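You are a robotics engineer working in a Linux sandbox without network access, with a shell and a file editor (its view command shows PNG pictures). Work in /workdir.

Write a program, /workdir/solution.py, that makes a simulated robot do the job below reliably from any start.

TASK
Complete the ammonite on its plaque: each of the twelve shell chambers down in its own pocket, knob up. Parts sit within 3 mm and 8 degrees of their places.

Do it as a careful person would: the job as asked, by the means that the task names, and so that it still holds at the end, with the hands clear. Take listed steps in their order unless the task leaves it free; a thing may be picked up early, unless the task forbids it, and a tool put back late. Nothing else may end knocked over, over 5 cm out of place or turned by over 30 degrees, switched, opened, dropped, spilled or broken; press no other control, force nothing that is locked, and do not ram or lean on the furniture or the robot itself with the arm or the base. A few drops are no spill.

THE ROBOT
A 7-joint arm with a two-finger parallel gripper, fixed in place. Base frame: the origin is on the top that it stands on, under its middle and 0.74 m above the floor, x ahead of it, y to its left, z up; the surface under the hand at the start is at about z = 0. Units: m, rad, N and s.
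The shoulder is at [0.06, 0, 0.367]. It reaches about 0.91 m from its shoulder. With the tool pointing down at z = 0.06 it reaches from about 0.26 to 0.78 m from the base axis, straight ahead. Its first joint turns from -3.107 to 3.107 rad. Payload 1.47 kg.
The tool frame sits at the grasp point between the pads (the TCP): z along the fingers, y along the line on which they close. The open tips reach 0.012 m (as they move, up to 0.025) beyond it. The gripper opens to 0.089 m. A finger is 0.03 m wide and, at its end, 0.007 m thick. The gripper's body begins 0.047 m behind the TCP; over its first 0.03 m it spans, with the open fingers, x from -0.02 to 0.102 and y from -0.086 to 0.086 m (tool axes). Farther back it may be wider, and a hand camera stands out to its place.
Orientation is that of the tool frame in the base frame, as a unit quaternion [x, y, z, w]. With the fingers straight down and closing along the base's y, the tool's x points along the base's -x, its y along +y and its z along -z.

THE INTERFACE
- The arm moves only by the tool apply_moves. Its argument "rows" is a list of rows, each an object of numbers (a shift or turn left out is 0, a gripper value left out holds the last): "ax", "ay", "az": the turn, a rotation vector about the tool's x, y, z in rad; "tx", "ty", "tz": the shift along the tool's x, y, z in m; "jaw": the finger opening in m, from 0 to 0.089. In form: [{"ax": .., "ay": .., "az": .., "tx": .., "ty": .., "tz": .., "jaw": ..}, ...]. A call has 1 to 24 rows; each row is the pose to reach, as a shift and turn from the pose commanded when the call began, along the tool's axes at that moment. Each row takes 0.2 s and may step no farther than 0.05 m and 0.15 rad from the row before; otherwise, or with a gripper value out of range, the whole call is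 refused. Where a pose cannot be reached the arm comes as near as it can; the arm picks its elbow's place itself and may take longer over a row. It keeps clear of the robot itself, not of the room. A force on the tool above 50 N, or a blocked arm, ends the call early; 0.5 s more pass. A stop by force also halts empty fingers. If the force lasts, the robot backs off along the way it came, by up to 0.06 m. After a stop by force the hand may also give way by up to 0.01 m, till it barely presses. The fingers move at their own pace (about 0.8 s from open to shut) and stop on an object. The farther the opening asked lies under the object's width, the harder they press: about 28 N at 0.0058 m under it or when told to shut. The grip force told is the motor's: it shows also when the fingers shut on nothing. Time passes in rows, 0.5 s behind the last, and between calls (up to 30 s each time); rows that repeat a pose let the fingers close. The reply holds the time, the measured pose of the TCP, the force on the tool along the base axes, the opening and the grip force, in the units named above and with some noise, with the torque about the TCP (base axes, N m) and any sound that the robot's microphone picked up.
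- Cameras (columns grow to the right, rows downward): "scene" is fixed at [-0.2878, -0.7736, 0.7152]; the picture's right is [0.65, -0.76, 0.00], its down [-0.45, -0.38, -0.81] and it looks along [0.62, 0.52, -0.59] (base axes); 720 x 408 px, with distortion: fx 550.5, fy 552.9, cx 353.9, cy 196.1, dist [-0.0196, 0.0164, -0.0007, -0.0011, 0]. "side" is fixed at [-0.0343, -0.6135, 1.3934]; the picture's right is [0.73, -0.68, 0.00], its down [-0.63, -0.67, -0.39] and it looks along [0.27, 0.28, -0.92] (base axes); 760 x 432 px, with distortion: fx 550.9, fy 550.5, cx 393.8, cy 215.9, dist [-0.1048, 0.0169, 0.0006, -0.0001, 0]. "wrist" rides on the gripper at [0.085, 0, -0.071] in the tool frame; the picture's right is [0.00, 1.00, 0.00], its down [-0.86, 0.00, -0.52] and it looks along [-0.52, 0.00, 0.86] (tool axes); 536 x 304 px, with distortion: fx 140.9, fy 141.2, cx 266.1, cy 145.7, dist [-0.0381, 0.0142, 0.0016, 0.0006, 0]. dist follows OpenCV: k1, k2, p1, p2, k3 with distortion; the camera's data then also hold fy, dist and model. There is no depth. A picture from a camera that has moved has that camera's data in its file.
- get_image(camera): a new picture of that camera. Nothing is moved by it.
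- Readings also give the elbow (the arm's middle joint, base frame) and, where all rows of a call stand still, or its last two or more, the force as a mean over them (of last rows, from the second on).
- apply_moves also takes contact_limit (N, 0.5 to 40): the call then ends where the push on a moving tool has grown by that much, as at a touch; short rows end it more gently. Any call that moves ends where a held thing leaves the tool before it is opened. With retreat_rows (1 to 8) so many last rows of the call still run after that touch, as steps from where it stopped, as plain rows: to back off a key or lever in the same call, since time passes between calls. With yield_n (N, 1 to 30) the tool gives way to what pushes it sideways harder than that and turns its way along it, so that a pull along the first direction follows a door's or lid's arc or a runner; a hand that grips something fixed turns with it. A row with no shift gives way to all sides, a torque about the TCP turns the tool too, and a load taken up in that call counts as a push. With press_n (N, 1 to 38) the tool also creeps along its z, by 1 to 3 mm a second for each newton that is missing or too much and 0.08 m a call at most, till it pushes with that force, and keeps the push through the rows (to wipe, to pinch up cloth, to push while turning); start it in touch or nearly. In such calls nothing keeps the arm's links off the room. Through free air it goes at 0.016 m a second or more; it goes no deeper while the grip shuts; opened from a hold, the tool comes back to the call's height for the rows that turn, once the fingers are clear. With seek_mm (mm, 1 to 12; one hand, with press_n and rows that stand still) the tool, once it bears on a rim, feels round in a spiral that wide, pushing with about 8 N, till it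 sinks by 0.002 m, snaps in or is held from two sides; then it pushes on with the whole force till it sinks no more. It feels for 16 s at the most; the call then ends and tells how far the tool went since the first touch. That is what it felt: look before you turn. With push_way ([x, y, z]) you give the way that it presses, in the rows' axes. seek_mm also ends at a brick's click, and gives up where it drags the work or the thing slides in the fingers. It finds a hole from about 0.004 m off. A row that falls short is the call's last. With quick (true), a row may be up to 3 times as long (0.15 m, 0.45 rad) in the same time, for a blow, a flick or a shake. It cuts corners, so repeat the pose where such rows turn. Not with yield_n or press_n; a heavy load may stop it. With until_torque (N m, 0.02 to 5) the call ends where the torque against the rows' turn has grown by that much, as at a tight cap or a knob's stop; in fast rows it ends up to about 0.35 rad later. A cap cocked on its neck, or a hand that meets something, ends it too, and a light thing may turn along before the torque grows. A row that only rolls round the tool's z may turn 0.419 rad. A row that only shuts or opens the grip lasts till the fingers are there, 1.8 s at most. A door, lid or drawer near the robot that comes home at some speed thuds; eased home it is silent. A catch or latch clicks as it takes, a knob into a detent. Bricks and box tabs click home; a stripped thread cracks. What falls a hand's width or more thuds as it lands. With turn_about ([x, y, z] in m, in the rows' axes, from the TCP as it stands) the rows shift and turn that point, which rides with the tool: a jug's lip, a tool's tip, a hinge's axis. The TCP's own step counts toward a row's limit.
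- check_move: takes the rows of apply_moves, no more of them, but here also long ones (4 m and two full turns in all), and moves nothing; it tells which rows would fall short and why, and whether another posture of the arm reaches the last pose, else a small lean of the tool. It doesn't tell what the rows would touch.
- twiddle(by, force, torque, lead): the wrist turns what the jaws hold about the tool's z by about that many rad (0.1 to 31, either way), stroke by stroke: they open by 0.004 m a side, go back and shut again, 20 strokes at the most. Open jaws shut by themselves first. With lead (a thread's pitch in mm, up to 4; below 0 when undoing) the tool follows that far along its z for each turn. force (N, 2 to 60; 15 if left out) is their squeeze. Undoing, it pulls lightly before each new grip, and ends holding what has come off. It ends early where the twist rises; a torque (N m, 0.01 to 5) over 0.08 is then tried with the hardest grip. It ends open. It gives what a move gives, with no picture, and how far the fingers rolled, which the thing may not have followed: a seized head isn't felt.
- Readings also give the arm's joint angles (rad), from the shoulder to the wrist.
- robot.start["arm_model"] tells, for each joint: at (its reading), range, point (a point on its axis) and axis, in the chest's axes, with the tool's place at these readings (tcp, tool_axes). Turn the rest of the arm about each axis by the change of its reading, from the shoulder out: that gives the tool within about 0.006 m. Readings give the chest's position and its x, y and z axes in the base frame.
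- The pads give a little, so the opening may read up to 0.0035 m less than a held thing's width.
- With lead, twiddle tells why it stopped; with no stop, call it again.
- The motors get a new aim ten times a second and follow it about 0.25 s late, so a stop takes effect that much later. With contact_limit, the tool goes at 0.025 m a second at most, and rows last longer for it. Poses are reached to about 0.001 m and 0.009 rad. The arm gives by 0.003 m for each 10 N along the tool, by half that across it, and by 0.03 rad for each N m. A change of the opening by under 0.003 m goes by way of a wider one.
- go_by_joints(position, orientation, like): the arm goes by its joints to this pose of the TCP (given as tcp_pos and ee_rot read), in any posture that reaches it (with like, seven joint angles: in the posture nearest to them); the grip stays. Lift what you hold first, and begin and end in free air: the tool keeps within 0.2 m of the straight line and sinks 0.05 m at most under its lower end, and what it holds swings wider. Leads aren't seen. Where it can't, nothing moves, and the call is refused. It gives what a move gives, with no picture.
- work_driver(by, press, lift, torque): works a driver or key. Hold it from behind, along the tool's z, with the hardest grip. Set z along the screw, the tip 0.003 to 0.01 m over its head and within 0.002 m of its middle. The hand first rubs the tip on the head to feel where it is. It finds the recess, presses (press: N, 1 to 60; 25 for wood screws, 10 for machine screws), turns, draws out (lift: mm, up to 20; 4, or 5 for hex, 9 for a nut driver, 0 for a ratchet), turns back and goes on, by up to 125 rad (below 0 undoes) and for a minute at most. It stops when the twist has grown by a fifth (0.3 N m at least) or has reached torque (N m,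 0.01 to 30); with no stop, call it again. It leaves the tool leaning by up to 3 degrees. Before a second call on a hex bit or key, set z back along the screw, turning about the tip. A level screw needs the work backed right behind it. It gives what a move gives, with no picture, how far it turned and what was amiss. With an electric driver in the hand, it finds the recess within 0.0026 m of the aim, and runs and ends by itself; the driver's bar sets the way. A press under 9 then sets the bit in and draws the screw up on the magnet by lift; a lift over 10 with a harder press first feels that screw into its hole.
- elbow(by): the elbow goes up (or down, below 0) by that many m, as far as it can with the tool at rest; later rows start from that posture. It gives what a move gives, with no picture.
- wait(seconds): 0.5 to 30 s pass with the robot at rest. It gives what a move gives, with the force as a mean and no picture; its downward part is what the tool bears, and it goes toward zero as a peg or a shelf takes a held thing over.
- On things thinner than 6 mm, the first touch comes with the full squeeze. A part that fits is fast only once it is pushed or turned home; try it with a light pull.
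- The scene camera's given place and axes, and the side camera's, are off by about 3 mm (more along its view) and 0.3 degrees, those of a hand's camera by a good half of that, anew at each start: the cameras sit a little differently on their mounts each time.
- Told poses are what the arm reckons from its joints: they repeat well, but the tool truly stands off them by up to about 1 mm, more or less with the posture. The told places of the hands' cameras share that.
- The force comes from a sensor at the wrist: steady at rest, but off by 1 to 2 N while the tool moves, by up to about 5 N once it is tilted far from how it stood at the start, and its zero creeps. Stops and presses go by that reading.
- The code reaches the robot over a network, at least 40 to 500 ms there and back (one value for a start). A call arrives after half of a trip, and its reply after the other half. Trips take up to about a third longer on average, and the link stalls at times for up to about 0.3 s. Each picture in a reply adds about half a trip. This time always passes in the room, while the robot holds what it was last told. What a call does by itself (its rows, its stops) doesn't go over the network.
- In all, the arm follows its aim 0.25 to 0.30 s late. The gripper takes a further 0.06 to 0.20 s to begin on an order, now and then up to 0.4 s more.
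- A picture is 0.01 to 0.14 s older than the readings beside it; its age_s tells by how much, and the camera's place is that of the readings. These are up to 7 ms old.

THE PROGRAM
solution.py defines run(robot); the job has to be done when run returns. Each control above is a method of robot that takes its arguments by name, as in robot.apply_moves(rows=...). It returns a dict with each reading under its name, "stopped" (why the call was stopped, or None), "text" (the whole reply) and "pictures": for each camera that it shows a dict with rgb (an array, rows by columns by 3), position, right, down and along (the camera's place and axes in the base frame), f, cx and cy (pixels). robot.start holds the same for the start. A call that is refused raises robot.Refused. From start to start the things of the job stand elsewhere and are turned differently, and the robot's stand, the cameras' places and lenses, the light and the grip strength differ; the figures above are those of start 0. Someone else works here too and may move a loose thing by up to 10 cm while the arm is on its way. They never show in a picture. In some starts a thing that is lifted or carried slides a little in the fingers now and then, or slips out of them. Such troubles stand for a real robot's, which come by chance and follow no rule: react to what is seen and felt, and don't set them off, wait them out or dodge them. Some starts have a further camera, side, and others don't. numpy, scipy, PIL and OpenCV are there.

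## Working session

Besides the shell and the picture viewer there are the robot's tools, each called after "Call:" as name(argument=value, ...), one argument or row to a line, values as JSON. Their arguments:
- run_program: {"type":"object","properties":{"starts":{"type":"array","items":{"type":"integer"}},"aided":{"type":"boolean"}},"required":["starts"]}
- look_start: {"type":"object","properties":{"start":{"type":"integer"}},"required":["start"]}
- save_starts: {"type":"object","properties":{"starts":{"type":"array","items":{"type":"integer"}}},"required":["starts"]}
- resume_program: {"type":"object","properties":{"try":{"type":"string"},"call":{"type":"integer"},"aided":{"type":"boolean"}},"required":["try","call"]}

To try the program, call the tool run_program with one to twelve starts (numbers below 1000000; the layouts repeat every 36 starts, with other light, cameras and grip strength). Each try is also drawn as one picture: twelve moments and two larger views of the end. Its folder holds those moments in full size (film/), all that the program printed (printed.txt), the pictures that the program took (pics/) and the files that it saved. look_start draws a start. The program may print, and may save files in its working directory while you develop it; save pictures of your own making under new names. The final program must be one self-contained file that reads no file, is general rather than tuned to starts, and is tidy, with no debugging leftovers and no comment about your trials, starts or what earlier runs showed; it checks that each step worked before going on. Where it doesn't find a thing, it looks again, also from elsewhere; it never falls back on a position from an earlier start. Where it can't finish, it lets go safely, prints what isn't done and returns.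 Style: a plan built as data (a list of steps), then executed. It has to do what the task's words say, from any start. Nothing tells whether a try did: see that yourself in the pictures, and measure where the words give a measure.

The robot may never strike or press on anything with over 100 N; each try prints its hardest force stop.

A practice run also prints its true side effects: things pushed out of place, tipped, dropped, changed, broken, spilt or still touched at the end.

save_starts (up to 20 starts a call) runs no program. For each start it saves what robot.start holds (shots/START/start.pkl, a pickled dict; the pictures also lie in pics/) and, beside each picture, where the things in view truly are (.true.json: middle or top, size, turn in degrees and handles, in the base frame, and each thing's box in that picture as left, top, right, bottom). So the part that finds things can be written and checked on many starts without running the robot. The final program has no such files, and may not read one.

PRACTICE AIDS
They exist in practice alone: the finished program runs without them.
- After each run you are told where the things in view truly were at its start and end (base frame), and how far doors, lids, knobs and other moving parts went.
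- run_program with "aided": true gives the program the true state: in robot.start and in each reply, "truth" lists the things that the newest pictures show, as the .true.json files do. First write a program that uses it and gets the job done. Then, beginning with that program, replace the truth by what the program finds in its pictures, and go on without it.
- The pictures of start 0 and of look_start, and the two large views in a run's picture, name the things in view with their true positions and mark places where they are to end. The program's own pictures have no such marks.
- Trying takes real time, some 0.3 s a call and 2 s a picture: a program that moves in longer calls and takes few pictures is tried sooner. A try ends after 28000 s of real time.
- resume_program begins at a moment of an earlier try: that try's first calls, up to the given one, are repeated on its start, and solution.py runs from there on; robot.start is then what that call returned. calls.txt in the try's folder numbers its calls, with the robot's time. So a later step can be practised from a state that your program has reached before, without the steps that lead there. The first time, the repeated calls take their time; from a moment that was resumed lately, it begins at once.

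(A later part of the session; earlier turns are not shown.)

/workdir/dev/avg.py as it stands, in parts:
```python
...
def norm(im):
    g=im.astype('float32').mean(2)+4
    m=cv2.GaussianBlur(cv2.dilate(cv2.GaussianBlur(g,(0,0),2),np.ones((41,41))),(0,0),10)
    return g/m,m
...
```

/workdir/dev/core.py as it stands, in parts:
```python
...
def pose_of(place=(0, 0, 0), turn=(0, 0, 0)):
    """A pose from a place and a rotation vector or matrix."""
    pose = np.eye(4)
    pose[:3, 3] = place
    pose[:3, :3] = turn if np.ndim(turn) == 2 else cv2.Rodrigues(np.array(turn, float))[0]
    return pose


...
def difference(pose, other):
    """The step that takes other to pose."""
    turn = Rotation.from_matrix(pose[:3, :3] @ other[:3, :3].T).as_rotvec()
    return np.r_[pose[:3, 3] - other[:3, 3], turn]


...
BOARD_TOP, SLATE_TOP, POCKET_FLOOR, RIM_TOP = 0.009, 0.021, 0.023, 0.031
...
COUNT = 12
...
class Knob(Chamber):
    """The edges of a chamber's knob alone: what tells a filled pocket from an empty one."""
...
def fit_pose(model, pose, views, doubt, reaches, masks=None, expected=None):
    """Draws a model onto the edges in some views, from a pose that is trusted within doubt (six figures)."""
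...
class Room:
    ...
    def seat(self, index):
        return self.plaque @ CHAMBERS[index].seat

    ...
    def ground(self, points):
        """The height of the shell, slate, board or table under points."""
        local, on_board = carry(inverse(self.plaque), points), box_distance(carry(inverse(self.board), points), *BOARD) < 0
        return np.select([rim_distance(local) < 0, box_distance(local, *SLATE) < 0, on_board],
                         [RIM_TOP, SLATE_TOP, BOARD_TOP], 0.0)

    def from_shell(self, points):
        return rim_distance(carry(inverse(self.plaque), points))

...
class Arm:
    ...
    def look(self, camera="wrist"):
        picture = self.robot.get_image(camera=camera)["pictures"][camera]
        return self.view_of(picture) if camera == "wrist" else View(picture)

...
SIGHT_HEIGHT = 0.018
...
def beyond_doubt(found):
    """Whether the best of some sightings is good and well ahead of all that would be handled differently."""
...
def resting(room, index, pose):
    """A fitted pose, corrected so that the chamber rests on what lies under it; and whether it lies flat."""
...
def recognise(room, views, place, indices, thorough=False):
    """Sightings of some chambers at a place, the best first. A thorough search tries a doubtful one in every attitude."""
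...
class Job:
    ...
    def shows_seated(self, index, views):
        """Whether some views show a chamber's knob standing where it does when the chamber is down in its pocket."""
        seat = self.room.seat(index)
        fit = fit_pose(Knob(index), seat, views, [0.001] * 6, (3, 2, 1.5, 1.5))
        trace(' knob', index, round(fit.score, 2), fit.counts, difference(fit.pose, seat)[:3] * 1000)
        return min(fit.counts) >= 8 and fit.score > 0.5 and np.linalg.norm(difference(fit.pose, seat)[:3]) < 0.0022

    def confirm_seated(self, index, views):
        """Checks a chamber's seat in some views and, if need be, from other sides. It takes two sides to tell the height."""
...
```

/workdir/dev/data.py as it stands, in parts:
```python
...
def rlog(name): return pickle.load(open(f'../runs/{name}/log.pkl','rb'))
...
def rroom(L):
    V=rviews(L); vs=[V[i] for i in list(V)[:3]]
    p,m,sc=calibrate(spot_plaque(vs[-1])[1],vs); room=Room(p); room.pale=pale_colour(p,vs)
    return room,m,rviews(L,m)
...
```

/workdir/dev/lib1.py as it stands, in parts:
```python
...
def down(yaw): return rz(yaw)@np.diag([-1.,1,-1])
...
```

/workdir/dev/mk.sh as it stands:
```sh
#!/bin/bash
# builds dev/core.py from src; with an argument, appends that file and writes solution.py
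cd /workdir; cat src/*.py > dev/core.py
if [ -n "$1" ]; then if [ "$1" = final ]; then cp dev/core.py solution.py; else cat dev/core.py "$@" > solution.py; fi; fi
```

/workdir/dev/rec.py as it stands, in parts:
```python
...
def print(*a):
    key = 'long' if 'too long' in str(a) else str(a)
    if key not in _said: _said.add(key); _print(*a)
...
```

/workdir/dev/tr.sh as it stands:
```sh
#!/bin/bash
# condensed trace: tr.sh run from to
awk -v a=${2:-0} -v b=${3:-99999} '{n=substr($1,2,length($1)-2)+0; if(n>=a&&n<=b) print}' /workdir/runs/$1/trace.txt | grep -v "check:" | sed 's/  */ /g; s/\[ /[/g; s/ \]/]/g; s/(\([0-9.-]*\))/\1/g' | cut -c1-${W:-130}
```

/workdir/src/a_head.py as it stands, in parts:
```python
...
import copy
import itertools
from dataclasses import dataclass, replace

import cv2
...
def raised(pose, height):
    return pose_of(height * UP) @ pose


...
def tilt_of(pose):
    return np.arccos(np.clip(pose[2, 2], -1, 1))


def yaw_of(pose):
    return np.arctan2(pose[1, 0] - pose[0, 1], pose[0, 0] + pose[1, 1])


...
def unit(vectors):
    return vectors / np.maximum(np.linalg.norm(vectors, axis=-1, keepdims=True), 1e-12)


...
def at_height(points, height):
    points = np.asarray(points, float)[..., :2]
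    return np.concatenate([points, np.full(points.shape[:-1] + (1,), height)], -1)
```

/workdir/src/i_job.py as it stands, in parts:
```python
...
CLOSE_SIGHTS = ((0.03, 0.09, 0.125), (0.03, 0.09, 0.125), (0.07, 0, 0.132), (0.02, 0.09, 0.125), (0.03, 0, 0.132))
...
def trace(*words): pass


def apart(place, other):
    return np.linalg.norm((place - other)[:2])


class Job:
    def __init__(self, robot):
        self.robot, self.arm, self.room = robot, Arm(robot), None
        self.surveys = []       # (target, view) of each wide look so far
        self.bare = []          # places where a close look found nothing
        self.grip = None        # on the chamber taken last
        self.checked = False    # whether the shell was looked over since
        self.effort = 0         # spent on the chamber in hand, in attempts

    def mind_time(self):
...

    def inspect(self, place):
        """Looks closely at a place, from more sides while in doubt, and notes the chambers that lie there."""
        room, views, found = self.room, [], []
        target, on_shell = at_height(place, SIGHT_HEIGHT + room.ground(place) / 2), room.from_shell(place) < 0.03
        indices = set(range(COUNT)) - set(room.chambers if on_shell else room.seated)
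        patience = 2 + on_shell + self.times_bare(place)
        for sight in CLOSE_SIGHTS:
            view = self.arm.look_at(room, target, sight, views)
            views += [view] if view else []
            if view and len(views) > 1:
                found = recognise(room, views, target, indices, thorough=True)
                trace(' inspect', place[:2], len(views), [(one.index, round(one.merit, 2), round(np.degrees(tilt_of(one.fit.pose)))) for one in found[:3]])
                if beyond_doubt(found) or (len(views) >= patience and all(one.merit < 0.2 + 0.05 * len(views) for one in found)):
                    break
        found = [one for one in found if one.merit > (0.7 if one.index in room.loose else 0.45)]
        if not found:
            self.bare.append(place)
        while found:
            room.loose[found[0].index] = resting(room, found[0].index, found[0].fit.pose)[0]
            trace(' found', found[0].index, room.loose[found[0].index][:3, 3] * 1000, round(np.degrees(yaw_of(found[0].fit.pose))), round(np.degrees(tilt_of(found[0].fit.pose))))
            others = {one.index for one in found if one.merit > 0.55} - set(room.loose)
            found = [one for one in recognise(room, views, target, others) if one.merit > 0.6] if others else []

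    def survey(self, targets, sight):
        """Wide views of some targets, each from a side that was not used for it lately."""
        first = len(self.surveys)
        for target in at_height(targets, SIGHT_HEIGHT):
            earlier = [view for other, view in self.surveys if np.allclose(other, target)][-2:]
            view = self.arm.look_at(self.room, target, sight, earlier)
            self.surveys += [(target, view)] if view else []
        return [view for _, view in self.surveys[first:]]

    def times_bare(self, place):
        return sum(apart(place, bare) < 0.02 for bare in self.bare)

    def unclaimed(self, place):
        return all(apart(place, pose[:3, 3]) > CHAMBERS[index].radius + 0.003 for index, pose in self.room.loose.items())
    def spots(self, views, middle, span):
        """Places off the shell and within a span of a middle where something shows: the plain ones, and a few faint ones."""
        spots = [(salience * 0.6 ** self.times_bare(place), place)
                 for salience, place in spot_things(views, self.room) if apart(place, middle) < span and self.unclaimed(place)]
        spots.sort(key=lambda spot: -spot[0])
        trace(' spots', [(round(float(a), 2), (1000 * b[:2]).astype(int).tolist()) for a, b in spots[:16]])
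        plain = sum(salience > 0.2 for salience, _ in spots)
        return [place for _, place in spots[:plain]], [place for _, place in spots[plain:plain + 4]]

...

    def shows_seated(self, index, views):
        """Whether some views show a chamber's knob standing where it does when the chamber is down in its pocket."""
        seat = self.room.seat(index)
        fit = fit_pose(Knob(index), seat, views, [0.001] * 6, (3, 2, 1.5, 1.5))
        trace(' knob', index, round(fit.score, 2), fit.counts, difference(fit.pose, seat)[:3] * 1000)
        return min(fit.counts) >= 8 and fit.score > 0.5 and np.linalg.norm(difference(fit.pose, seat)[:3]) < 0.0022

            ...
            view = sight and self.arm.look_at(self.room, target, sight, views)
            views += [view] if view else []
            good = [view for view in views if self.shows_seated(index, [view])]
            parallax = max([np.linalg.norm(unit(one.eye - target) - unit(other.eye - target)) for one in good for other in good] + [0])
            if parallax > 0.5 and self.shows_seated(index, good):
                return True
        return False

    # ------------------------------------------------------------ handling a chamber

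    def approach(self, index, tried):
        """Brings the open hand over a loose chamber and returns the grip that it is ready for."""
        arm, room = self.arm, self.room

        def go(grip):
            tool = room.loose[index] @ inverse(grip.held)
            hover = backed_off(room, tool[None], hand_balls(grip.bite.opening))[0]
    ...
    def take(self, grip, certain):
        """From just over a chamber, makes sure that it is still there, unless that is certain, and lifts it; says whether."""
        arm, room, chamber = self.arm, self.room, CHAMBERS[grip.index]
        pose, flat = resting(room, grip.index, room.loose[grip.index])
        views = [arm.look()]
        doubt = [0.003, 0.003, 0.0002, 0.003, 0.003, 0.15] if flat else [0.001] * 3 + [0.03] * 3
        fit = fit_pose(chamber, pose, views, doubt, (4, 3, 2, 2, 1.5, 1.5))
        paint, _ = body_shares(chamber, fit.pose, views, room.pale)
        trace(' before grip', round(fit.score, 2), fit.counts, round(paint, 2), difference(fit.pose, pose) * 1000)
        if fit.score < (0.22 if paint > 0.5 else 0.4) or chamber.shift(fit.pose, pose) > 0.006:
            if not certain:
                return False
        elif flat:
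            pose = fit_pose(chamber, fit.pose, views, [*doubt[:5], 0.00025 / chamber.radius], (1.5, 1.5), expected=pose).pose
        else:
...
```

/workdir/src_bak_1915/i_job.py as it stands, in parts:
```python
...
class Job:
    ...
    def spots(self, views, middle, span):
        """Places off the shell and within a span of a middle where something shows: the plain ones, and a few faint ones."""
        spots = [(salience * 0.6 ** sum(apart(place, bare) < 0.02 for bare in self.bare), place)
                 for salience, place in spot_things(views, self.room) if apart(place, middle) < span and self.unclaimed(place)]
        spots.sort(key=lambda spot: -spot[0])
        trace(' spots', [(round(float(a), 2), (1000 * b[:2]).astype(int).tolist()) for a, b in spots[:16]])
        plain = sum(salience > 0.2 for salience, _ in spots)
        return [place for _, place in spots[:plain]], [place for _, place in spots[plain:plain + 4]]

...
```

```bash
cd /workdir; for s in 44 61 54 71 42 43 55 40; do r=013_start$s; echo "$r insp $(grep -c ' inspect' runs/$r/trace.txt) found $(grep -c ' found' runs/$r/trace.txt) grips $(grep -c GRIP runs/$r/trace.txt) aside $(grep -c ' aside' runs/$r/trace.txt) probes $(grep -c ' probe' runs/$r/trace.txt) slips $(grep -c SLIP runs/$r/trace.txt) trouble $(grep -c TROUB runs/$r/trace.txt) $(tail -1 runs/$r/trace.txt)"; done; W=120 dev/tr.sh 013_start42 | grep -vE "knob|pocket|in hand|before|gripped|probe" | cut -c1-120 | head -150
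```

```text
013_start44 insp 20 found 19 grips 19 aside 4 probes 14 slips 3 trouble 0 [495] calls 496 clock 731.5 cpu 88
013_start61 insp 31 found 23 grips 23 aside 7 probes 15 slips 4 trouble 0 [654] calls 655 clock 1160.3 cpu 204
013_start54 insp 24 found 19 grips 19 aside 5 probes 15 slips 2 trouble 0 [509] calls 510 clock 757.8 cpu 146
013_start71 insp 23 found 18 grips 18 aside 4 probes 29 slips 2 trouble 0 [562] calls 563 clock 824.9 cpu 87
013_start42 insp 64 found 21 grips 21 aside 5 probes 21 slips 2 trouble 0 [896] calls 897 clock 1467.1 cpu 414
013_start43 insp 37 found 18 grips 18 aside 4 probes 18 slips 1 trouble 0 [627] calls 628 clock 963.1 cpu 197
013_start55 insp 42 found 21 grips 21 aside 7 probes 15 slips 2 trouble 0 [711] calls 712 clock 1112.2 cpu 256
013_start40 insp 34 found 21 grips 21 aside 5 probes 24 slips 3 trouble 0 [685] calls 686 clock 1016.8 cpu 195
[17] plaque 0.701039731502533 0.9267775342912006 [285.85 -200.02 -0.] [0.06 -1.37 -0.38 -0.06 0.04 0.03]
[47] spots [(0.67, [298, -22]), (0.65, [377, 68]), (0.57, [290, 98]), (0.55, [455, -357]), (0.52, [152, -443]), (0.49, [
[53] inspect [0.46 -0.36] 2 [(3, 0.8, 0), (3, 0.5, 2), (2, 0.39, 3)]
[53] found 3 [453.13 -357.35 9.] -20 0
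[59] inspect [0.45 -0.19] 2 [(5, 0.84, 1), (1, 0.5, 1), (1, 0.45, 1)]
[59] found 5 [451.8 -196.47 9.] 54 1
[66] inspect [0.3 -0.02] 2 [(4, 0.8, 0), (0, 0.59, 2), (4, 0.58, 2)]
[66] found 4 [299.91 -22.67 9.] -174 0
[72] inspect [0.38 0.07] 2 [(1, 0.82, 1), (1, 0.62, 4), (1, 0.56, 2)]
[72] found 1 [378.18 65.28 9.] -120 1
[78] inspect [0.29 0.1] 2 [(11, 0.85, 0), (7, 0.48, 1), (11, 0.46, 1)]
[78] found 11 [290.09 105.53 9.] -65 0
[84] inspect [0.18 -0.] 2 [(8, 0.82, 1), (0, 0.44, 1), (8, 0.41, 2)]
[84] found 8 [185.06 0.31 9.] -175 1
[90] inspect [0.15 -0.44] 2 [(0, 0.57, 1), (0, 0.52, 2), (0, 0.51, 2)]
[90] found 0 [152.62 -443.17 9.] -116 1
[97] inspect [0.2 -0.6] 2 [(7, 0.77, 16), (3, 0.52, 29), (7, 0.5, 2)]
[97] found 7 [200.47 -593.47 8.01] 72 16
[103] inspect [0.33 -0.56] 2 [(9, 0.85, 1), (9, 0.41, 3), (9, 0.38, 3)]
[103] found 9 [335.86 -566.06 9.] -13 1
[110] inspect [0.41 0.18] 2 [(2, 0.72, 1), (2, 0.51, 4), (2, 0.5, 5)]
[110] found 2 [413.33 179.59 9.] 138 1
[116] inspect [0.45 -0.48] 2 [(10, 0.81, 0), (10, 0.38, 2), (10, 0.36, 0)]
[116] found 10 [445.35 -481.77 9.] 19 0
[122] inspect [0.49 -0.29] 2 [(6, 0.73, 16), (6, 0.49, 5), (2, 0.48, 4)]
[122] found 6 [482.51 -285.56 5.3] -5 16
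[124] GRIP 0 direct [0. 0. -1.] [12. 0. 36.88] [0.45 -1.34 0.09 0. -0.01 1.24]
[143] GRIP 1 direct [0. 0. -1.] [12. 0. 36.88] [0.33 0.24 0.09 -0.01 -0. 1.16]
[160] GRIP 2 direct [0. 0. -1.] [12. 0. 36.88] [0.4 0.5 0.09 0. 0. 1.21]
[167] FORCED 2 [-0.02 -0.01 0.]
[168] SLIPPED [277.9 -183.3 117.5] [289.5 -185.24 81.02]
[175] inspect [0.29 -0.19] 2 [(2, 0.15, 122), (2, 0.1, 3), (2, 0.1, 11)]
[178] inspect [0.29 -0.19] 3 [(2, 0.11, 2), (2, 0.08, 9), (2, 0.08, 11)]
[187] spots [(0.16, [171, -333]), (0.15, [359, -94]), (0.14, [141, -124]), (0.12, [181, -73]), (0.1, [410, -321])]
[187] shell [0.29 -0.2] 0.17 [0.26 -0.19]
[187] shell [0.29 -0.16] 0.11 [0.3 -0.19]
[187] shell [0.33 -0.2] 0.18 [0.34 -0.19]
[187] shell [0.33 -0.16] 0.08 [0.32 -0.16]
[187] shell [0.25 -0.2] 0.35 [0.24 -0.17]
[187] shell [0.25 -0.16] 0.41 [0.24 -0.17]
[187] shell [0.29 -0.24] 0.12 [0.3 -0.24]
[187] shell [0.33 -0.24] 0.12 [0.35 -0.23]
[187] shell [0.25 -0.24] 0.13 [0.23 -0.26]
[187] shell [0.21 -0.2] 0.29 [0.23 -0.18]
[187] shell [0.21 -0.16] 0.39 [0.24 -0.17]
[187] shell [0.29 -0.28] 0.19 [0.29 -0.28]
[187] shell [0.21 -0.24] 0.13 [0.22 -0.25]
[187] shell [0.33 -0.28] 0.15 [0.32 -0.27]
[187] shell [0.25 -0.28] 0.16 [0.24 -0.27]
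[187] shell [0.29 -0.08] 0.06 [0.29 -0.11]
[193] inspect [0.23 -0.17] 2 [(2, 0.17, 94), (2, 0.16, 95), (2, 0.14, 92)]
[198] inspect [0.23 -0.17] 3 [(2, 0.19, 93), (2, 0.17, 92), (2, 0.17, 93)]
[204] inspect [0.23 -0.17] 2 [(2, 0.21, 122), (2, 0.19, 91), (2, 0.17, 113)]
[209] inspect [0.23 -0.17] 3 [(2, 0.19, 91), (2, 0.19, 95), (2, 0.17, 3)]
[212] inspect [0.23 -0.17] 4 [(2, 0.31, 95), (2, 0.28, 93), (2, 0.25, 95)]
[218] inspect [0.23 -0.18] 2 [(2, 0.1, 90), (2, 0.09, 29), (2, 0.09, 96)]
[223] inspect [0.23 -0.18] 3 [(2, 0.14, 94), (2, 0.12, 22), (2, 0.11, 90)]
[226] inspect [0.23 -0.18] 4 [(2, 0.17, 2), (2, 0.17, 125), (2, 0.17, 6)]
[231] inspect [0.23 -0.18] 5 [(2, 0.21, 14), (2, 0.19, 96), (2, 0.18, 95)]
[237] inspect [0.17 -0.33] 2 [(9, 0.13, 144), (9, 0.11, 25), (5, 0.09, 25)]
[243] inspect [0.36 -0.09] 2 [(5, 0.12, 26), (5, 0.1, 127), (9, 0.09, 133)]
[275] spots [(0.35, [256, -593]), (0.26, [358, 238]), (0.18, [420, 324]), (0.17, [444, 325]), (0.14, [409, -78]), (0.14,
[281] inspect [0.26 -0.59] 2 [(9, 0.16, 133), (9, 0.15, 27), (5, 0.14, 126)]
[289] inspect [0.36 0.24] 2 [(4, 0.32, 134), (4, 0.26, 131), (4, 0.24, 6)]
[293] inspect [0.36 0.24] 3 [(10, 0.24, 23), (2, 0.23, 20), (10, 0.21, 161)]
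[299] inspect [0.42 0.32] 2 [(10, 0.17, 26), (10, 0.16, 28), (6, 0.15, 30)]
[305] inspect [0.44 0.33] 2 [(8, 0.16, 30), (6, 0.13, 144), (10, 0.13, 148)]
[311] inspect [0.41 -0.08] 2 [(5, 0.13, 26), (9, 0.07, 126), (5, 0.07, 27)]
[317] inspect [0.46 -0.58] 2 [(9, 0.11, 2), (5, 0.11, 2), (5, 0.09, 2)]
[326] shell [0.29 -0.2] 0.23 [0.26 -0.19]
[326] shell [0.29 -0.24] 0.14 [0.3 -0.27]
[326] shell [0.33 -0.2] 0.15 [0.3 -0.18]
[326] shell [0.25 -0.2] 0.37 [0.24 -0.18]
[326] shell [0.29 -0.16] 0.14 [0.29 -0.18]
[326] shell [0.33 -0.24] 0.13 [0.31 -0.26]
[326] shell [0.25 -0.24] 0.13 [0.24 -0.25]
[326] shell [0.33 -0.16] 0.07 [0.3 -0.15]
[326] shell [0.25 -0.16] 0.39 [0.24 -0.17]
[326] shell [0.29 -0.28] 0.17 [0.29 -0.28]
[326] shell [0.21 -0.2] 0.26 [0.23 -0.17]
[326] shell [0.33 -0.28] 0.15 [0.32 -0.27]
[326] shell [0.25 -0.28] 0.17 [0.25 -0.28]
[326] shell [0.21 -0.24] 0.13 [0.22 -0.25]
[326] shell [0.21 -0.16] 0.28 [0.24 -0.17]
[326] shell [0.21 -0.28] 0.13 [0.23 -0.25]
[326] shell [0.21 -0.12] 0.06 [0.22 -0.14]
[333] inspect [0.24 -0.17] 2 [(2, 0.17, 89), (2, 0.12, 87), (2, 0.12, 109)]
[338] inspect [0.24 -0.17] 3 [(2, 0.2, 94), (2, 0.15, 90), (2, 0.14, 90)]
[341] inspect [0.24 -0.17] 4 [(2, 0.21, 26), (2, 0.19, 5), (2, 0.19, 94)]
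[346] inspect [0.24 -0.17] 5 [(2, 0.21, 26), (2, 0.19, 5), (2, 0.19, 94)]
[352] inspect [0.23 -0.18] 2 [(2, 0.13, 127), (2, 0.13, 128), (2, 0.12, 92)]
[355] inspect [0.23 -0.18] 3 [(2, 0.18, 6), (2, 0.16, 124), (2, 0.15, 121)]
[358] inspect [0.23 -0.18] 4 [(2, 0.44, 95), (2, 0.29, 111), (2, 0.26, 91)]
[362] inspect [0.23 -0.18] 5 [(2, 0.44, 95), (2, 0.35, 96), (2, 0.29, 107)]
[368] inspect [0.23 -0.17] 2 [(2, 0.22, 124), (2, 0.2, 126), (2, 0.18, 122)]
[373] inspect [0.23 -0.17] 3 [(2, 0.41, 93), (2, 0.4, 91), (2, 0.4, 105)]
[376] inspect [0.23 -0.17] 4 [(2, 0.46, 95), (2, 0.38, 93), (2, 0.37, 96)]
[380] inspect [0.23 -0.17] 5 [(2, 0.46, 95), (2, 0.38, 93), (2, 0.37, 96)]
[380] found 2 [243.68 -170.68 40.02] -124 95
[383] GRIP 2 bite 0.0 [1. 0. -0.] [-27.1 0. 23.03] [0.25 -0.88 0.09 0.1 0.08 1.43]
[390] inspect [0.24 -0.18] 2 [(2, 0.33, 93), (2, 0.33, 93), (2, 0.3, 97)]
[393] inspect [0.24 -0.18] 3 [(2, 0.4, 95), (2, 0.37, 95), (2, 0.37, 93)]
[396] inspect [0.24 -0.18] 4 [(2, 0.44, 95), (2, 0.36, 94), (2, 0.35, 92)]
[400] inspect [0.24 -0.18] 5 [(2, 0.44, 95), (2, 0.36, 94), (2, 0.35, 92)]
[413] spots [(0.14, [281, -51]), (0.11, [132, -114]), (0.11, [185, -56]), (0.09, [92, -122]), (0.06, [164, -324])]
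[413] shell [0.25 -0.16] 0.3 [0.25 -0.17]
[413] shell [0.25 -0.2] 0.29 [0.25 -0.17]
[413] shell [0.21 -0.16] 0.22 [0.23 -0.18]
[413] shell [0.21 -0.2] 0.21 [0.22 -0.18]
[413] shell [0.29 -0.16] 0.07 [0.3 -0.16]
[413] shell [0.29 -0.2] 0.15 [0.3 -0.21]
[413] shell [0.25 -0.12] 0.05 [0.22 -0.14]
[413] shell [0.25 -0.24] 0.2 [0.23 -0.22]
[413] shell [0.21 -0.24] 0.15 [0.22 -0.25]
[413] shell [0.29 -0.24] 0.14 [0.29 -0.25]
[413] shell [0.33 -0.16] 0.09 [0.35 -0.18]
[413] shell [0.33 -0.2] 0.1 [0.34 -0.19]
[413] shell [0.21 -0.08] 0.08 [0.23 -0.11]
[413] shell [0.25 -0.28] 0.19 [0.24 -0.28]
[413] shell [0.21 -0.28] 0.16 [0.21 -0.26]
[419] inspect [0.24 -0.17] 2 [(2, 0.16, 93), (2, 0.15, 90), (2, 0.15, 91)]
[424] inspect [0.24 -0.17] 3 [(2, 0.17, 93), (2, 0.14, 94), (2, 0.14, 125)]
[427] inspect [0.24 -0.17] 4 [(2, 0.18, 3), (2, 0.17, 93), (2, 0.16, 92)]
[433] inspect [0.24 -0.17] 5 [(2, 0.18, 3), (2, 0.17, 93), (2, 0.16, 92)]
[439] inspect [0.24 -0.18] 2 [(2, 0.17, 98), (2, 0.17, 10), (2, 0.16, 90)]
[442] inspect [0.24 -0.18] 3 [(2, 0.2, 96), (2, 0.19, 7), (2, 0.19, 28)]
[445] inspect [0.24 -0.18] 4 [(2, 0.31, 92), (2, 0.31, 110), (2, 0.29, 96)]
[449] inspect [0.24 -0.18] 5 [(2, 0.46, 95), (2, 0.34, 94), (2, 0.32, 111)]
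[449] found 2 [243.8 -170.79 39.2] -127 95
[453] GRIP 2 bite 0.0 [1. -0. -0.] [-27.1 0. 22.09] [0.24 -0.87 0.09 0.08 -0.06 1.41]
[460] aside [0.41 -1.24 0.11 -0.07 -1.07 3.06] 28 -0.6033399469890107
[461] down [-0.43 -1.02 -0.31 -6.38 -3.07 4.05] [-0.5, 1.4, 1.3]
[467] reset [-1.24 -0.27 -0. 2.4 -0. 1.01 0.]
[470] reset [-1.24 -0.27 -0. 2.4 -0. 1.01 0.]
[476] inspect [0.19 -0.4] 2 [(2, 0.68, 0), (2, 0.67, 1), (2, 0.53, 7)]
[476] found 2 [190.85 -394.81 9.] -38 0
[478] GRIP 2 direct [0. 0. -1.] [10. 0. 36.88] [0.42 -1.28 0.09 -0. -0. 4.8]
[509] spots [(0.34, [192, -395]), (0.29, [165, -52]), (0.22, [138, -95]), (0.17, [129, -577]), (0.16, [68, -121]), (0.13
[515] inspect [0.19 -0.4] 2 [(2, 0.52, 0), (2, 0.5, 2), (2, 0.39, 2)]
[518] inspect [0.19 -0.4] 3 [(2, 0.78, 1), (2, 0.53, 2), (2, 0.49, 2)]
[518] found 2 [191.71 -395.06 9.] -38 1
[520] GRIP 2 direct [0. 0. -1.] [8. 0. 36.88] [0.41 -1.24 0.08 -0. -0. 2.14]
[549] GRIP 3 direct [0. 0. -1.] [8. 0. 36.88] [0.52 -0.73 0.08 0.01 -0. 2.66]
[555] STOPPED: stopped in row 10: the held thing left the tool; the commanded pose is now the measured one [-0.6, 0.8, -
[555] SLIPPED [280.5 -245. 140.] [300.86 -269.56 96.26]
[562] inspect [0.3 -0.27] 2 [(3, 0.73, 21), (3, 0.54, 12), (3, 0.48, 13)]
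[562] found 3 [323.54 -282.38 29.44] -70 21
[564] GRIP 3 bite 0.0 [-0.26 0. -0.97] [12.94 -0. 37.78] [0.37 -0.8 0.1 -0.04 -0.1 2.71]
[570] aside [0.42 -1.24 0.11 0.01 0.26 3.08] 0 -5.0
[571] down [0.31 0.16 0.13 -2.43 -1.56 1.31] [-1.0, 0.7, -0.6]
```

```bash
cd /workdir/dev; cat > t_seat.py <<'EOF'
from data import *
import core,sys,re
class A:
    def look_at(s,*a): return None
for run in sys.argv[1:]:
    L=rlog(run); room,m,V=rroom(L); job=Job.__new__(Job); job.room=room; job.arm=A()
    ks=list(V)[-4:]; vs=[V[k] for k in ks]
    rng=np.random.default_rng(0); true=room.plaque; ok=[];fa={0.008:0,0.005:0,0.0035:0};n=0
    core.CLOSE_SIGHTS=()
    for i in range(12):
        room.plaque=true
        good=[v for v in vs if job.shows_seated(i,[v])]
        f=fit_pose(Knob(i),room.seat(i),good or vs,[0.001]*6,(3,2,1.5,1.5)); ok.append((len(good),round(float(f.score),2),round(float(difference(f.pose,room.seat(i))[2]*1000),1)))
        for _ in range(4):
            n+=1
            for h in fa:
                room.plaque=pose_of([*rng.uniform(-0.002,0.002,2),-h])@true
                fa[h]+=job.confirm_seated(i,vs)
    print(run,ok); print('false',fa,'of',n)
EOF
OMP_NUM_THREADS=1 timeout 500 python t_seat.py 013_start44 013_start61 013_start54 013_start42 013_start40
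```

```text
013_start44 [(4, 0.72, 0.2), (4, 0.7, -0.6), (4, 0.82, -0.2), (4, 0.82, 0.0), (4, 0.85, -0.1), (4, 0.87, 0.1), (4, 0.85, 0.2), (4, 0.83, 0.7), (4, 0.84, 0.5), (4, 0.8, 0.2), (4, 0.87, 0.4), (4, 0.74, -0.2)]
false {0.008: 20, 0.005: 23, 0.0035: 28} of 48
013_start61 [(4, 0.78, -0.3), (4, 0.7, -0.5), (4, 0.75, -0.3), (4, 0.75, 0.3), (4, 0.79, 0.2), (3, 0.83, 0.6), (4, 0.83, 0.1), (4, 0.81, -0.5), (4, 0.78, -0.0), (4, 0.73, -0.7), (4, 0.89, -0.1), (4, 0.84, -0.4)]
false {0.008: 14, 0.005: 20, 0.0035: 30} of 48
013_start54 [(4, 0.83, -0.2), (4, 0.82, 0.1), (4, 0.75, 0.5), (4, 0.78, 0.1), (4, 0.81, 0.0), (4, 0.82, -0.4), (4, 0.86, -0.2), (4, 0.83, -0.3), (4, 0.85, -0.5), (4, 0.72, -0.9), (4, 0.91, -0.6), (4, 0.72, -0.4)]
false {0.008: 30, 0.005: 35, 0.0035: 39} of 48
013_start42 [(3, 0.66, -0.2), (2, 0.63, -0.7), (4, 0.65, 0.5), (4, 0.73, -0.1), (3, 0.77, -0.4), (3, 0.75, 0.9), (3, 0.74, -0.8), (1, 0.71, -0.3), (3, 0.81, 0.2), (3, 0.73, 1.1), (3, 0.85, -0.3), (3, 0.77, -1.0)]
false {0.008: 1, 0.005: 5, 0.0035: 9} of 48
013_start40 [(3, 0.77, -0.8), (3, 0.82, -0.6), (3, 0.76, -0.2), (4, 0.66, 0.1), (3, 0.69, 0.5), (4, 0.76, -0.0), (3, 0.82, -1.2), (2, 0.79, -0.6), (2, 0.83, -1.6), (3, 0.85, -0.1), (3, 0.84, -0.4), (3, 0.76, -0.6)]
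false {0.008: 31, 0.005: 37, 0.0035: 42} of 48
```

```bash
cd /workdir/dev; cat show.py; cat t_ins.py; OMP_NUM_THREADS=1 timeout 200 python show.py 013_start42:2:188:232 013_start42:2:360:380 013_start42:2:415:450
```

```text
import sys
from data import *
# show.py run k from to : crops about the true place of piece k in the hand views
ims=[]
for spec in sys.argv[1:]:
    s,k,a,b=spec.split(':'); k,a,b=int(k),int(a),int(b); L=rlog(s); room,m,V=rroom(L); n=0
    for i in V:
        if a<=i<=b and n<6:
            t=rtruth(L,i)[k]; v=V[i]; c=np.array(t['centre'])
            if v.overlooks(c): ims.append(label(overlay(v,None,None,size=66,zoom=3,centre=c),f'{s[-2:]} #{i} k{k} t{t["tilt"]}')); n+=1
    ims+=[ims[0]*0]*(6-n)
sheet('d.png',ims,6)
import sys
from data import *
def state(L,room,i,k):
    tr=rtruth(L,i)
    room.seated={j for j,u in tr.items() if np.linalg.norm(tpose(j,u)[:3,3]-room.seat(j)[:3,3])<0.003 and j!=k}
    room.loose={j:tpose(j,u) for j,u in tr.items() if j not in room.seated and u['tilt']<5 and j!=k}
    return tr[k]
for spec in sys.argv[1:]:
    s,k,*groups=spec.split(':'); k=int(k); L=rlog(s); room,m,V=rroom(L)
    for g in groups:
        a,b=map(int,g.split('-')); ids=[i for i in V if a<=i<=b]; t=state(L,room,b,k); c=np.array(t['centre']); vs=[V[i] for i in ids]; t0=time.time()
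        place=at_height(c+[0.008,-0.006,0],0.033); F=recognise(room,vs,place,{k},True); used=best_lit(vs,place)
        print(s,k,ids,[ids[vs.index(v)] for v in used],'tilt',t['tilt'],'%.0fs'%(time.time()-t0),['%.2f(%.2f %.2f %.2f %.2f)@%.0f/%.0f'%(o.merit,o.fit.score,o.fit.weakest,*body_shares(CHAMBERS[k],o.fit.pose,used,room.pale),np.linalg.norm(carry(o.fit.pose,0.014*UP)-c)*1000,np.degrees(tilt_of(o.fit.pose))) for o in F[:2]],flush=True)
```

View /workdir/view/d.png

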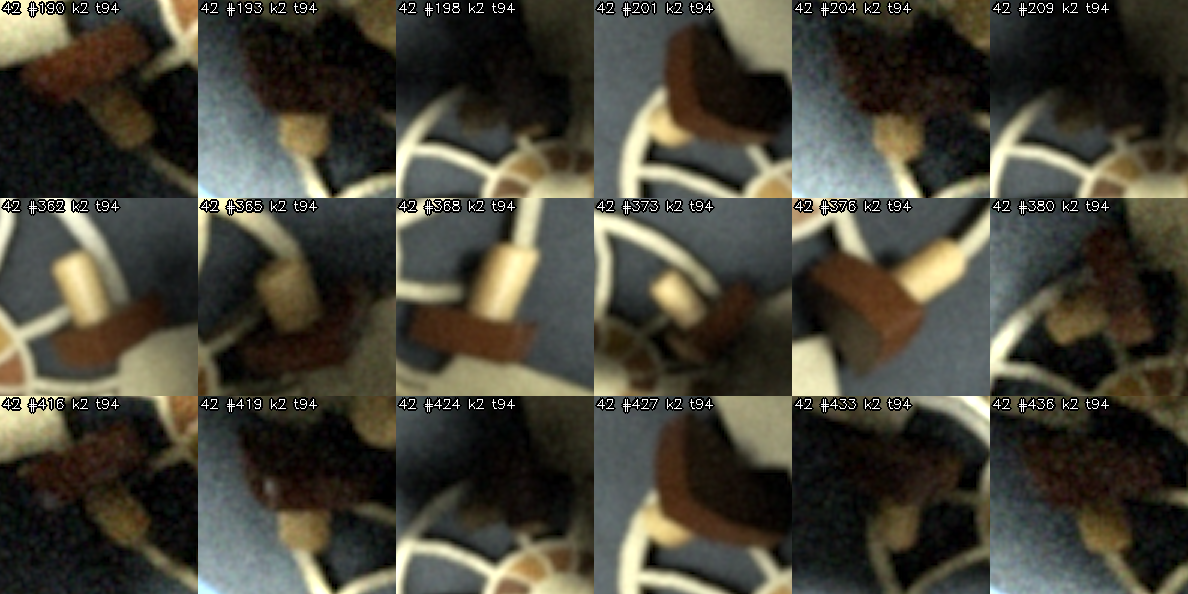

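```bash
cd /workdir; cat > /tmp/ed.py <<'EOF'
def sub(path, old, new):
    s = open(path).read()
    assert s.count(old) == 1, (path, old[:60], s.count(old))
    open(path, 'w').write(s.replace(old, new))
J = 'src/i_job.py'
sub('src/a_head.py', "import itertools\n", "import itertools\nfrom collections import deque\n")
sub(J, '''        self.surveys = []       # (target, view) of each wide look so far
        self.bare = []          # places where a close look found nothing
        self.grip = None        # on the chamber taken last
        self.checked = False    # whether the shell was looked over since
        self.effort = 0         # spent on the chamber in hand, in attempts
''', '''        self.surveys = deque(maxlen=24)     # (target, view) of the latest wide looks
        self.closeups = deque(maxlen=16)    # and of the close looks that found nothing since the last grip
        self.bare = []                      # places where a close look found nothing
        self.grip = None                    # on the chamber taken last
        self.checked = False                # whether the shell was looked over since
        self.effort = 0                     # spent on the chamber that is being set, in attempts
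''')
sub(J, '''class Job:
''', '''def views_of(place, looks):
    return [view for target, view in looks if apart(target, place) < 0.02]


class Job:
''')
s = open(J).read()
a, b = s.index("    def inspect(self, place):"), s.index("    def times_bare(self, place):")
s = s[:a] + '''    def inspect(self, place):
        """Looks closely at a place, from more sides while in doubt, and notes the chambers that lie there."""
        room, earlier, views, found = self.room, views_of(place, self.closeups)[-6:], [], []
        target, on_shell = at_height(place, SIGHT_HEIGHT + room.ground(place) / 2), room.from_shell(place) < 0.03
        indices = set(range(COUNT)) - set(room.chambers if on_shell else room.seated)
        for sight in CLOSE_SIGHTS:
            view = self.arm.look_at(room, target, sight, earlier + views)
            views += [view] if view else []
            if view and len(views) > 1:
                found = recognise(room, views + earlier * on_shell, target, indices, thorough=True)
                trace(' inspect', place[:2], len(views), [(one.index, round(one.merit, 2), round(np.degrees(tilt_of(one.fit.pose)))) for one in found[:3]])
                if beyond_doubt(found) or (len(views) > 1 + on_shell and all(one.merit < 0.2 + 0.05 * len(views) for one in found)):
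                    break
        found = [one for one in found if one.merit > (0.7 if one.index in room.loose else 0.45)]
        if not found:
            self.bare.append(place)
            self.closeups.extend((place, view) for view in views)
        while found:
            room.loose[found[0].index] = resting(room, found[0].index, found[0].fit.pose)[0]
            trace(' found', found[0].index, room.loose[found[0].index][:3, 3] * 1000, round(np.degrees(yaw_of(found[0].fit.pose))), round(np.degrees(tilt_of(found[0].fit.pose))))
            others = {one.index for one in found if one.merit > 0.55} - set(room.loose)
            found = [one for one in recognise(room, views, target, others) if one.merit > 0.6] if others else []

    def survey(self, targets, sight):
        """Wide views of some targets, each from a side that was not used for it lately."""
        views = []
        for target in at_height(targets, SIGHT_HEIGHT):
            view = self.arm.look_at(self.room, target, sight, views_of(target, self.surveys)[-2:])
            if view:
                views.append(view)
                self.surveys.append((target, view))
        return views

''' + s[b:]
a, b = s.index("    def shows_seated(self, index, views):"), s.index("    # ------------------------------------------------------------ handling a chamber")
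s = s[:a] + '''    def shows_seated(self, index, views, heights=(0,)):
        """Whether a chamber's knob, sought from some heights over its seat, shows where it does when the chamber is down."""
        seat = self.room.seat(index)
        fit = max((fit_pose(Knob(index), raised(seat, height), views, [0.001] * 6, (3, 2, 1.5, 1.5)) for height in heights),
                  key=lambda fit: fit.score)
        trace(' knob', index, round(fit.score, 2), fit.counts, difference(fit.pose, seat)[:3] * 1000)
        return min(fit.counts) >= 8 and fit.score > 0.5 and np.linalg.norm(difference(fit.pose, seat)[:3]) < 0.0022

    def confirm_seated(self, index, views):
        """Checks a chamber's seat in some views and, if need be, from other sides. It takes two sides to tell the height."""
        target, views = at_height(self.room.seat(index)[:3, 3], RIM_TOP), list(views)
        for sight in (None, *CLOSE_SIGHTS):
            view = sight and self.arm.look_at(self.room, target, sight, views)
            views += [view] if view else []
            good = [view for view in views if self.shows_seated(index, [view])]
            parallax = max([np.linalg.norm(unit(one.eye - target) - unit(other.eye - target)) for one in good for other in good] + [0])
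            if parallax > 0.5 and self.shows_seated(index, good, (0, 0.003, 0.006, 0.009)):
                return True
        return False

''' + s[b:]
open(J, 'w').write(s)
sub(J, '''    def times_bare(self, place):
        return sum(apart(place, bare) < 0.02 for bare in self.bare)

''', '')
sub(J, "salience * 0.6 ** self.times_bare(place), place)", "salience * 0.6 ** sum(apart(place, bare) < 0.02 for bare in self.bare), place)")
sub(J, '''        views = [arm.look()]
        doubt''', '''        views = [arm.look()]
        self.closeups.clear()
        doubt''')
EOF
python /tmp/ed.py && dev/mk.sh && cd dev && sed -i 's/for h in fa:/for h in fa:/; s/n=0$/n=0;pos=0/; s/^        for _ in range(4):/        pos+=job.confirm_seated(i,vs)\n        for _ in range(3):/; s/print(run,ok); //; s/print(.false.,fa,.of.,n)/print(run,"true",pos,"false",fa,"of",n)/' t_seat.py && OMP_NUM_THREADS=1 timeout 550 python t_seat.py 013_start44 013_start61 013_start54 013_start42 013_start40 013_start55
```

```text
013_start44 true 12 false {0.008: 0, 0.005: 1, 0.0035: 1} of 36
013_start61 true 12 false {0.008: 0, 0.005: 0, 0.0035: 4} of 36
013_start54 true 12 false {0.008: 0, 0.005: 1, 0.0035: 1} of 36
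013_start42 true 7 false {0.008: 0, 0.005: 0, 0.0035: 2} of 36
013_start40 true 12 false {0.008: 2, 0.005: 2, 0.0035: 8} of 36
013_start55 true 12 false {0.008: 0, 0.005: 2, 0.0035: 0} of 36
```

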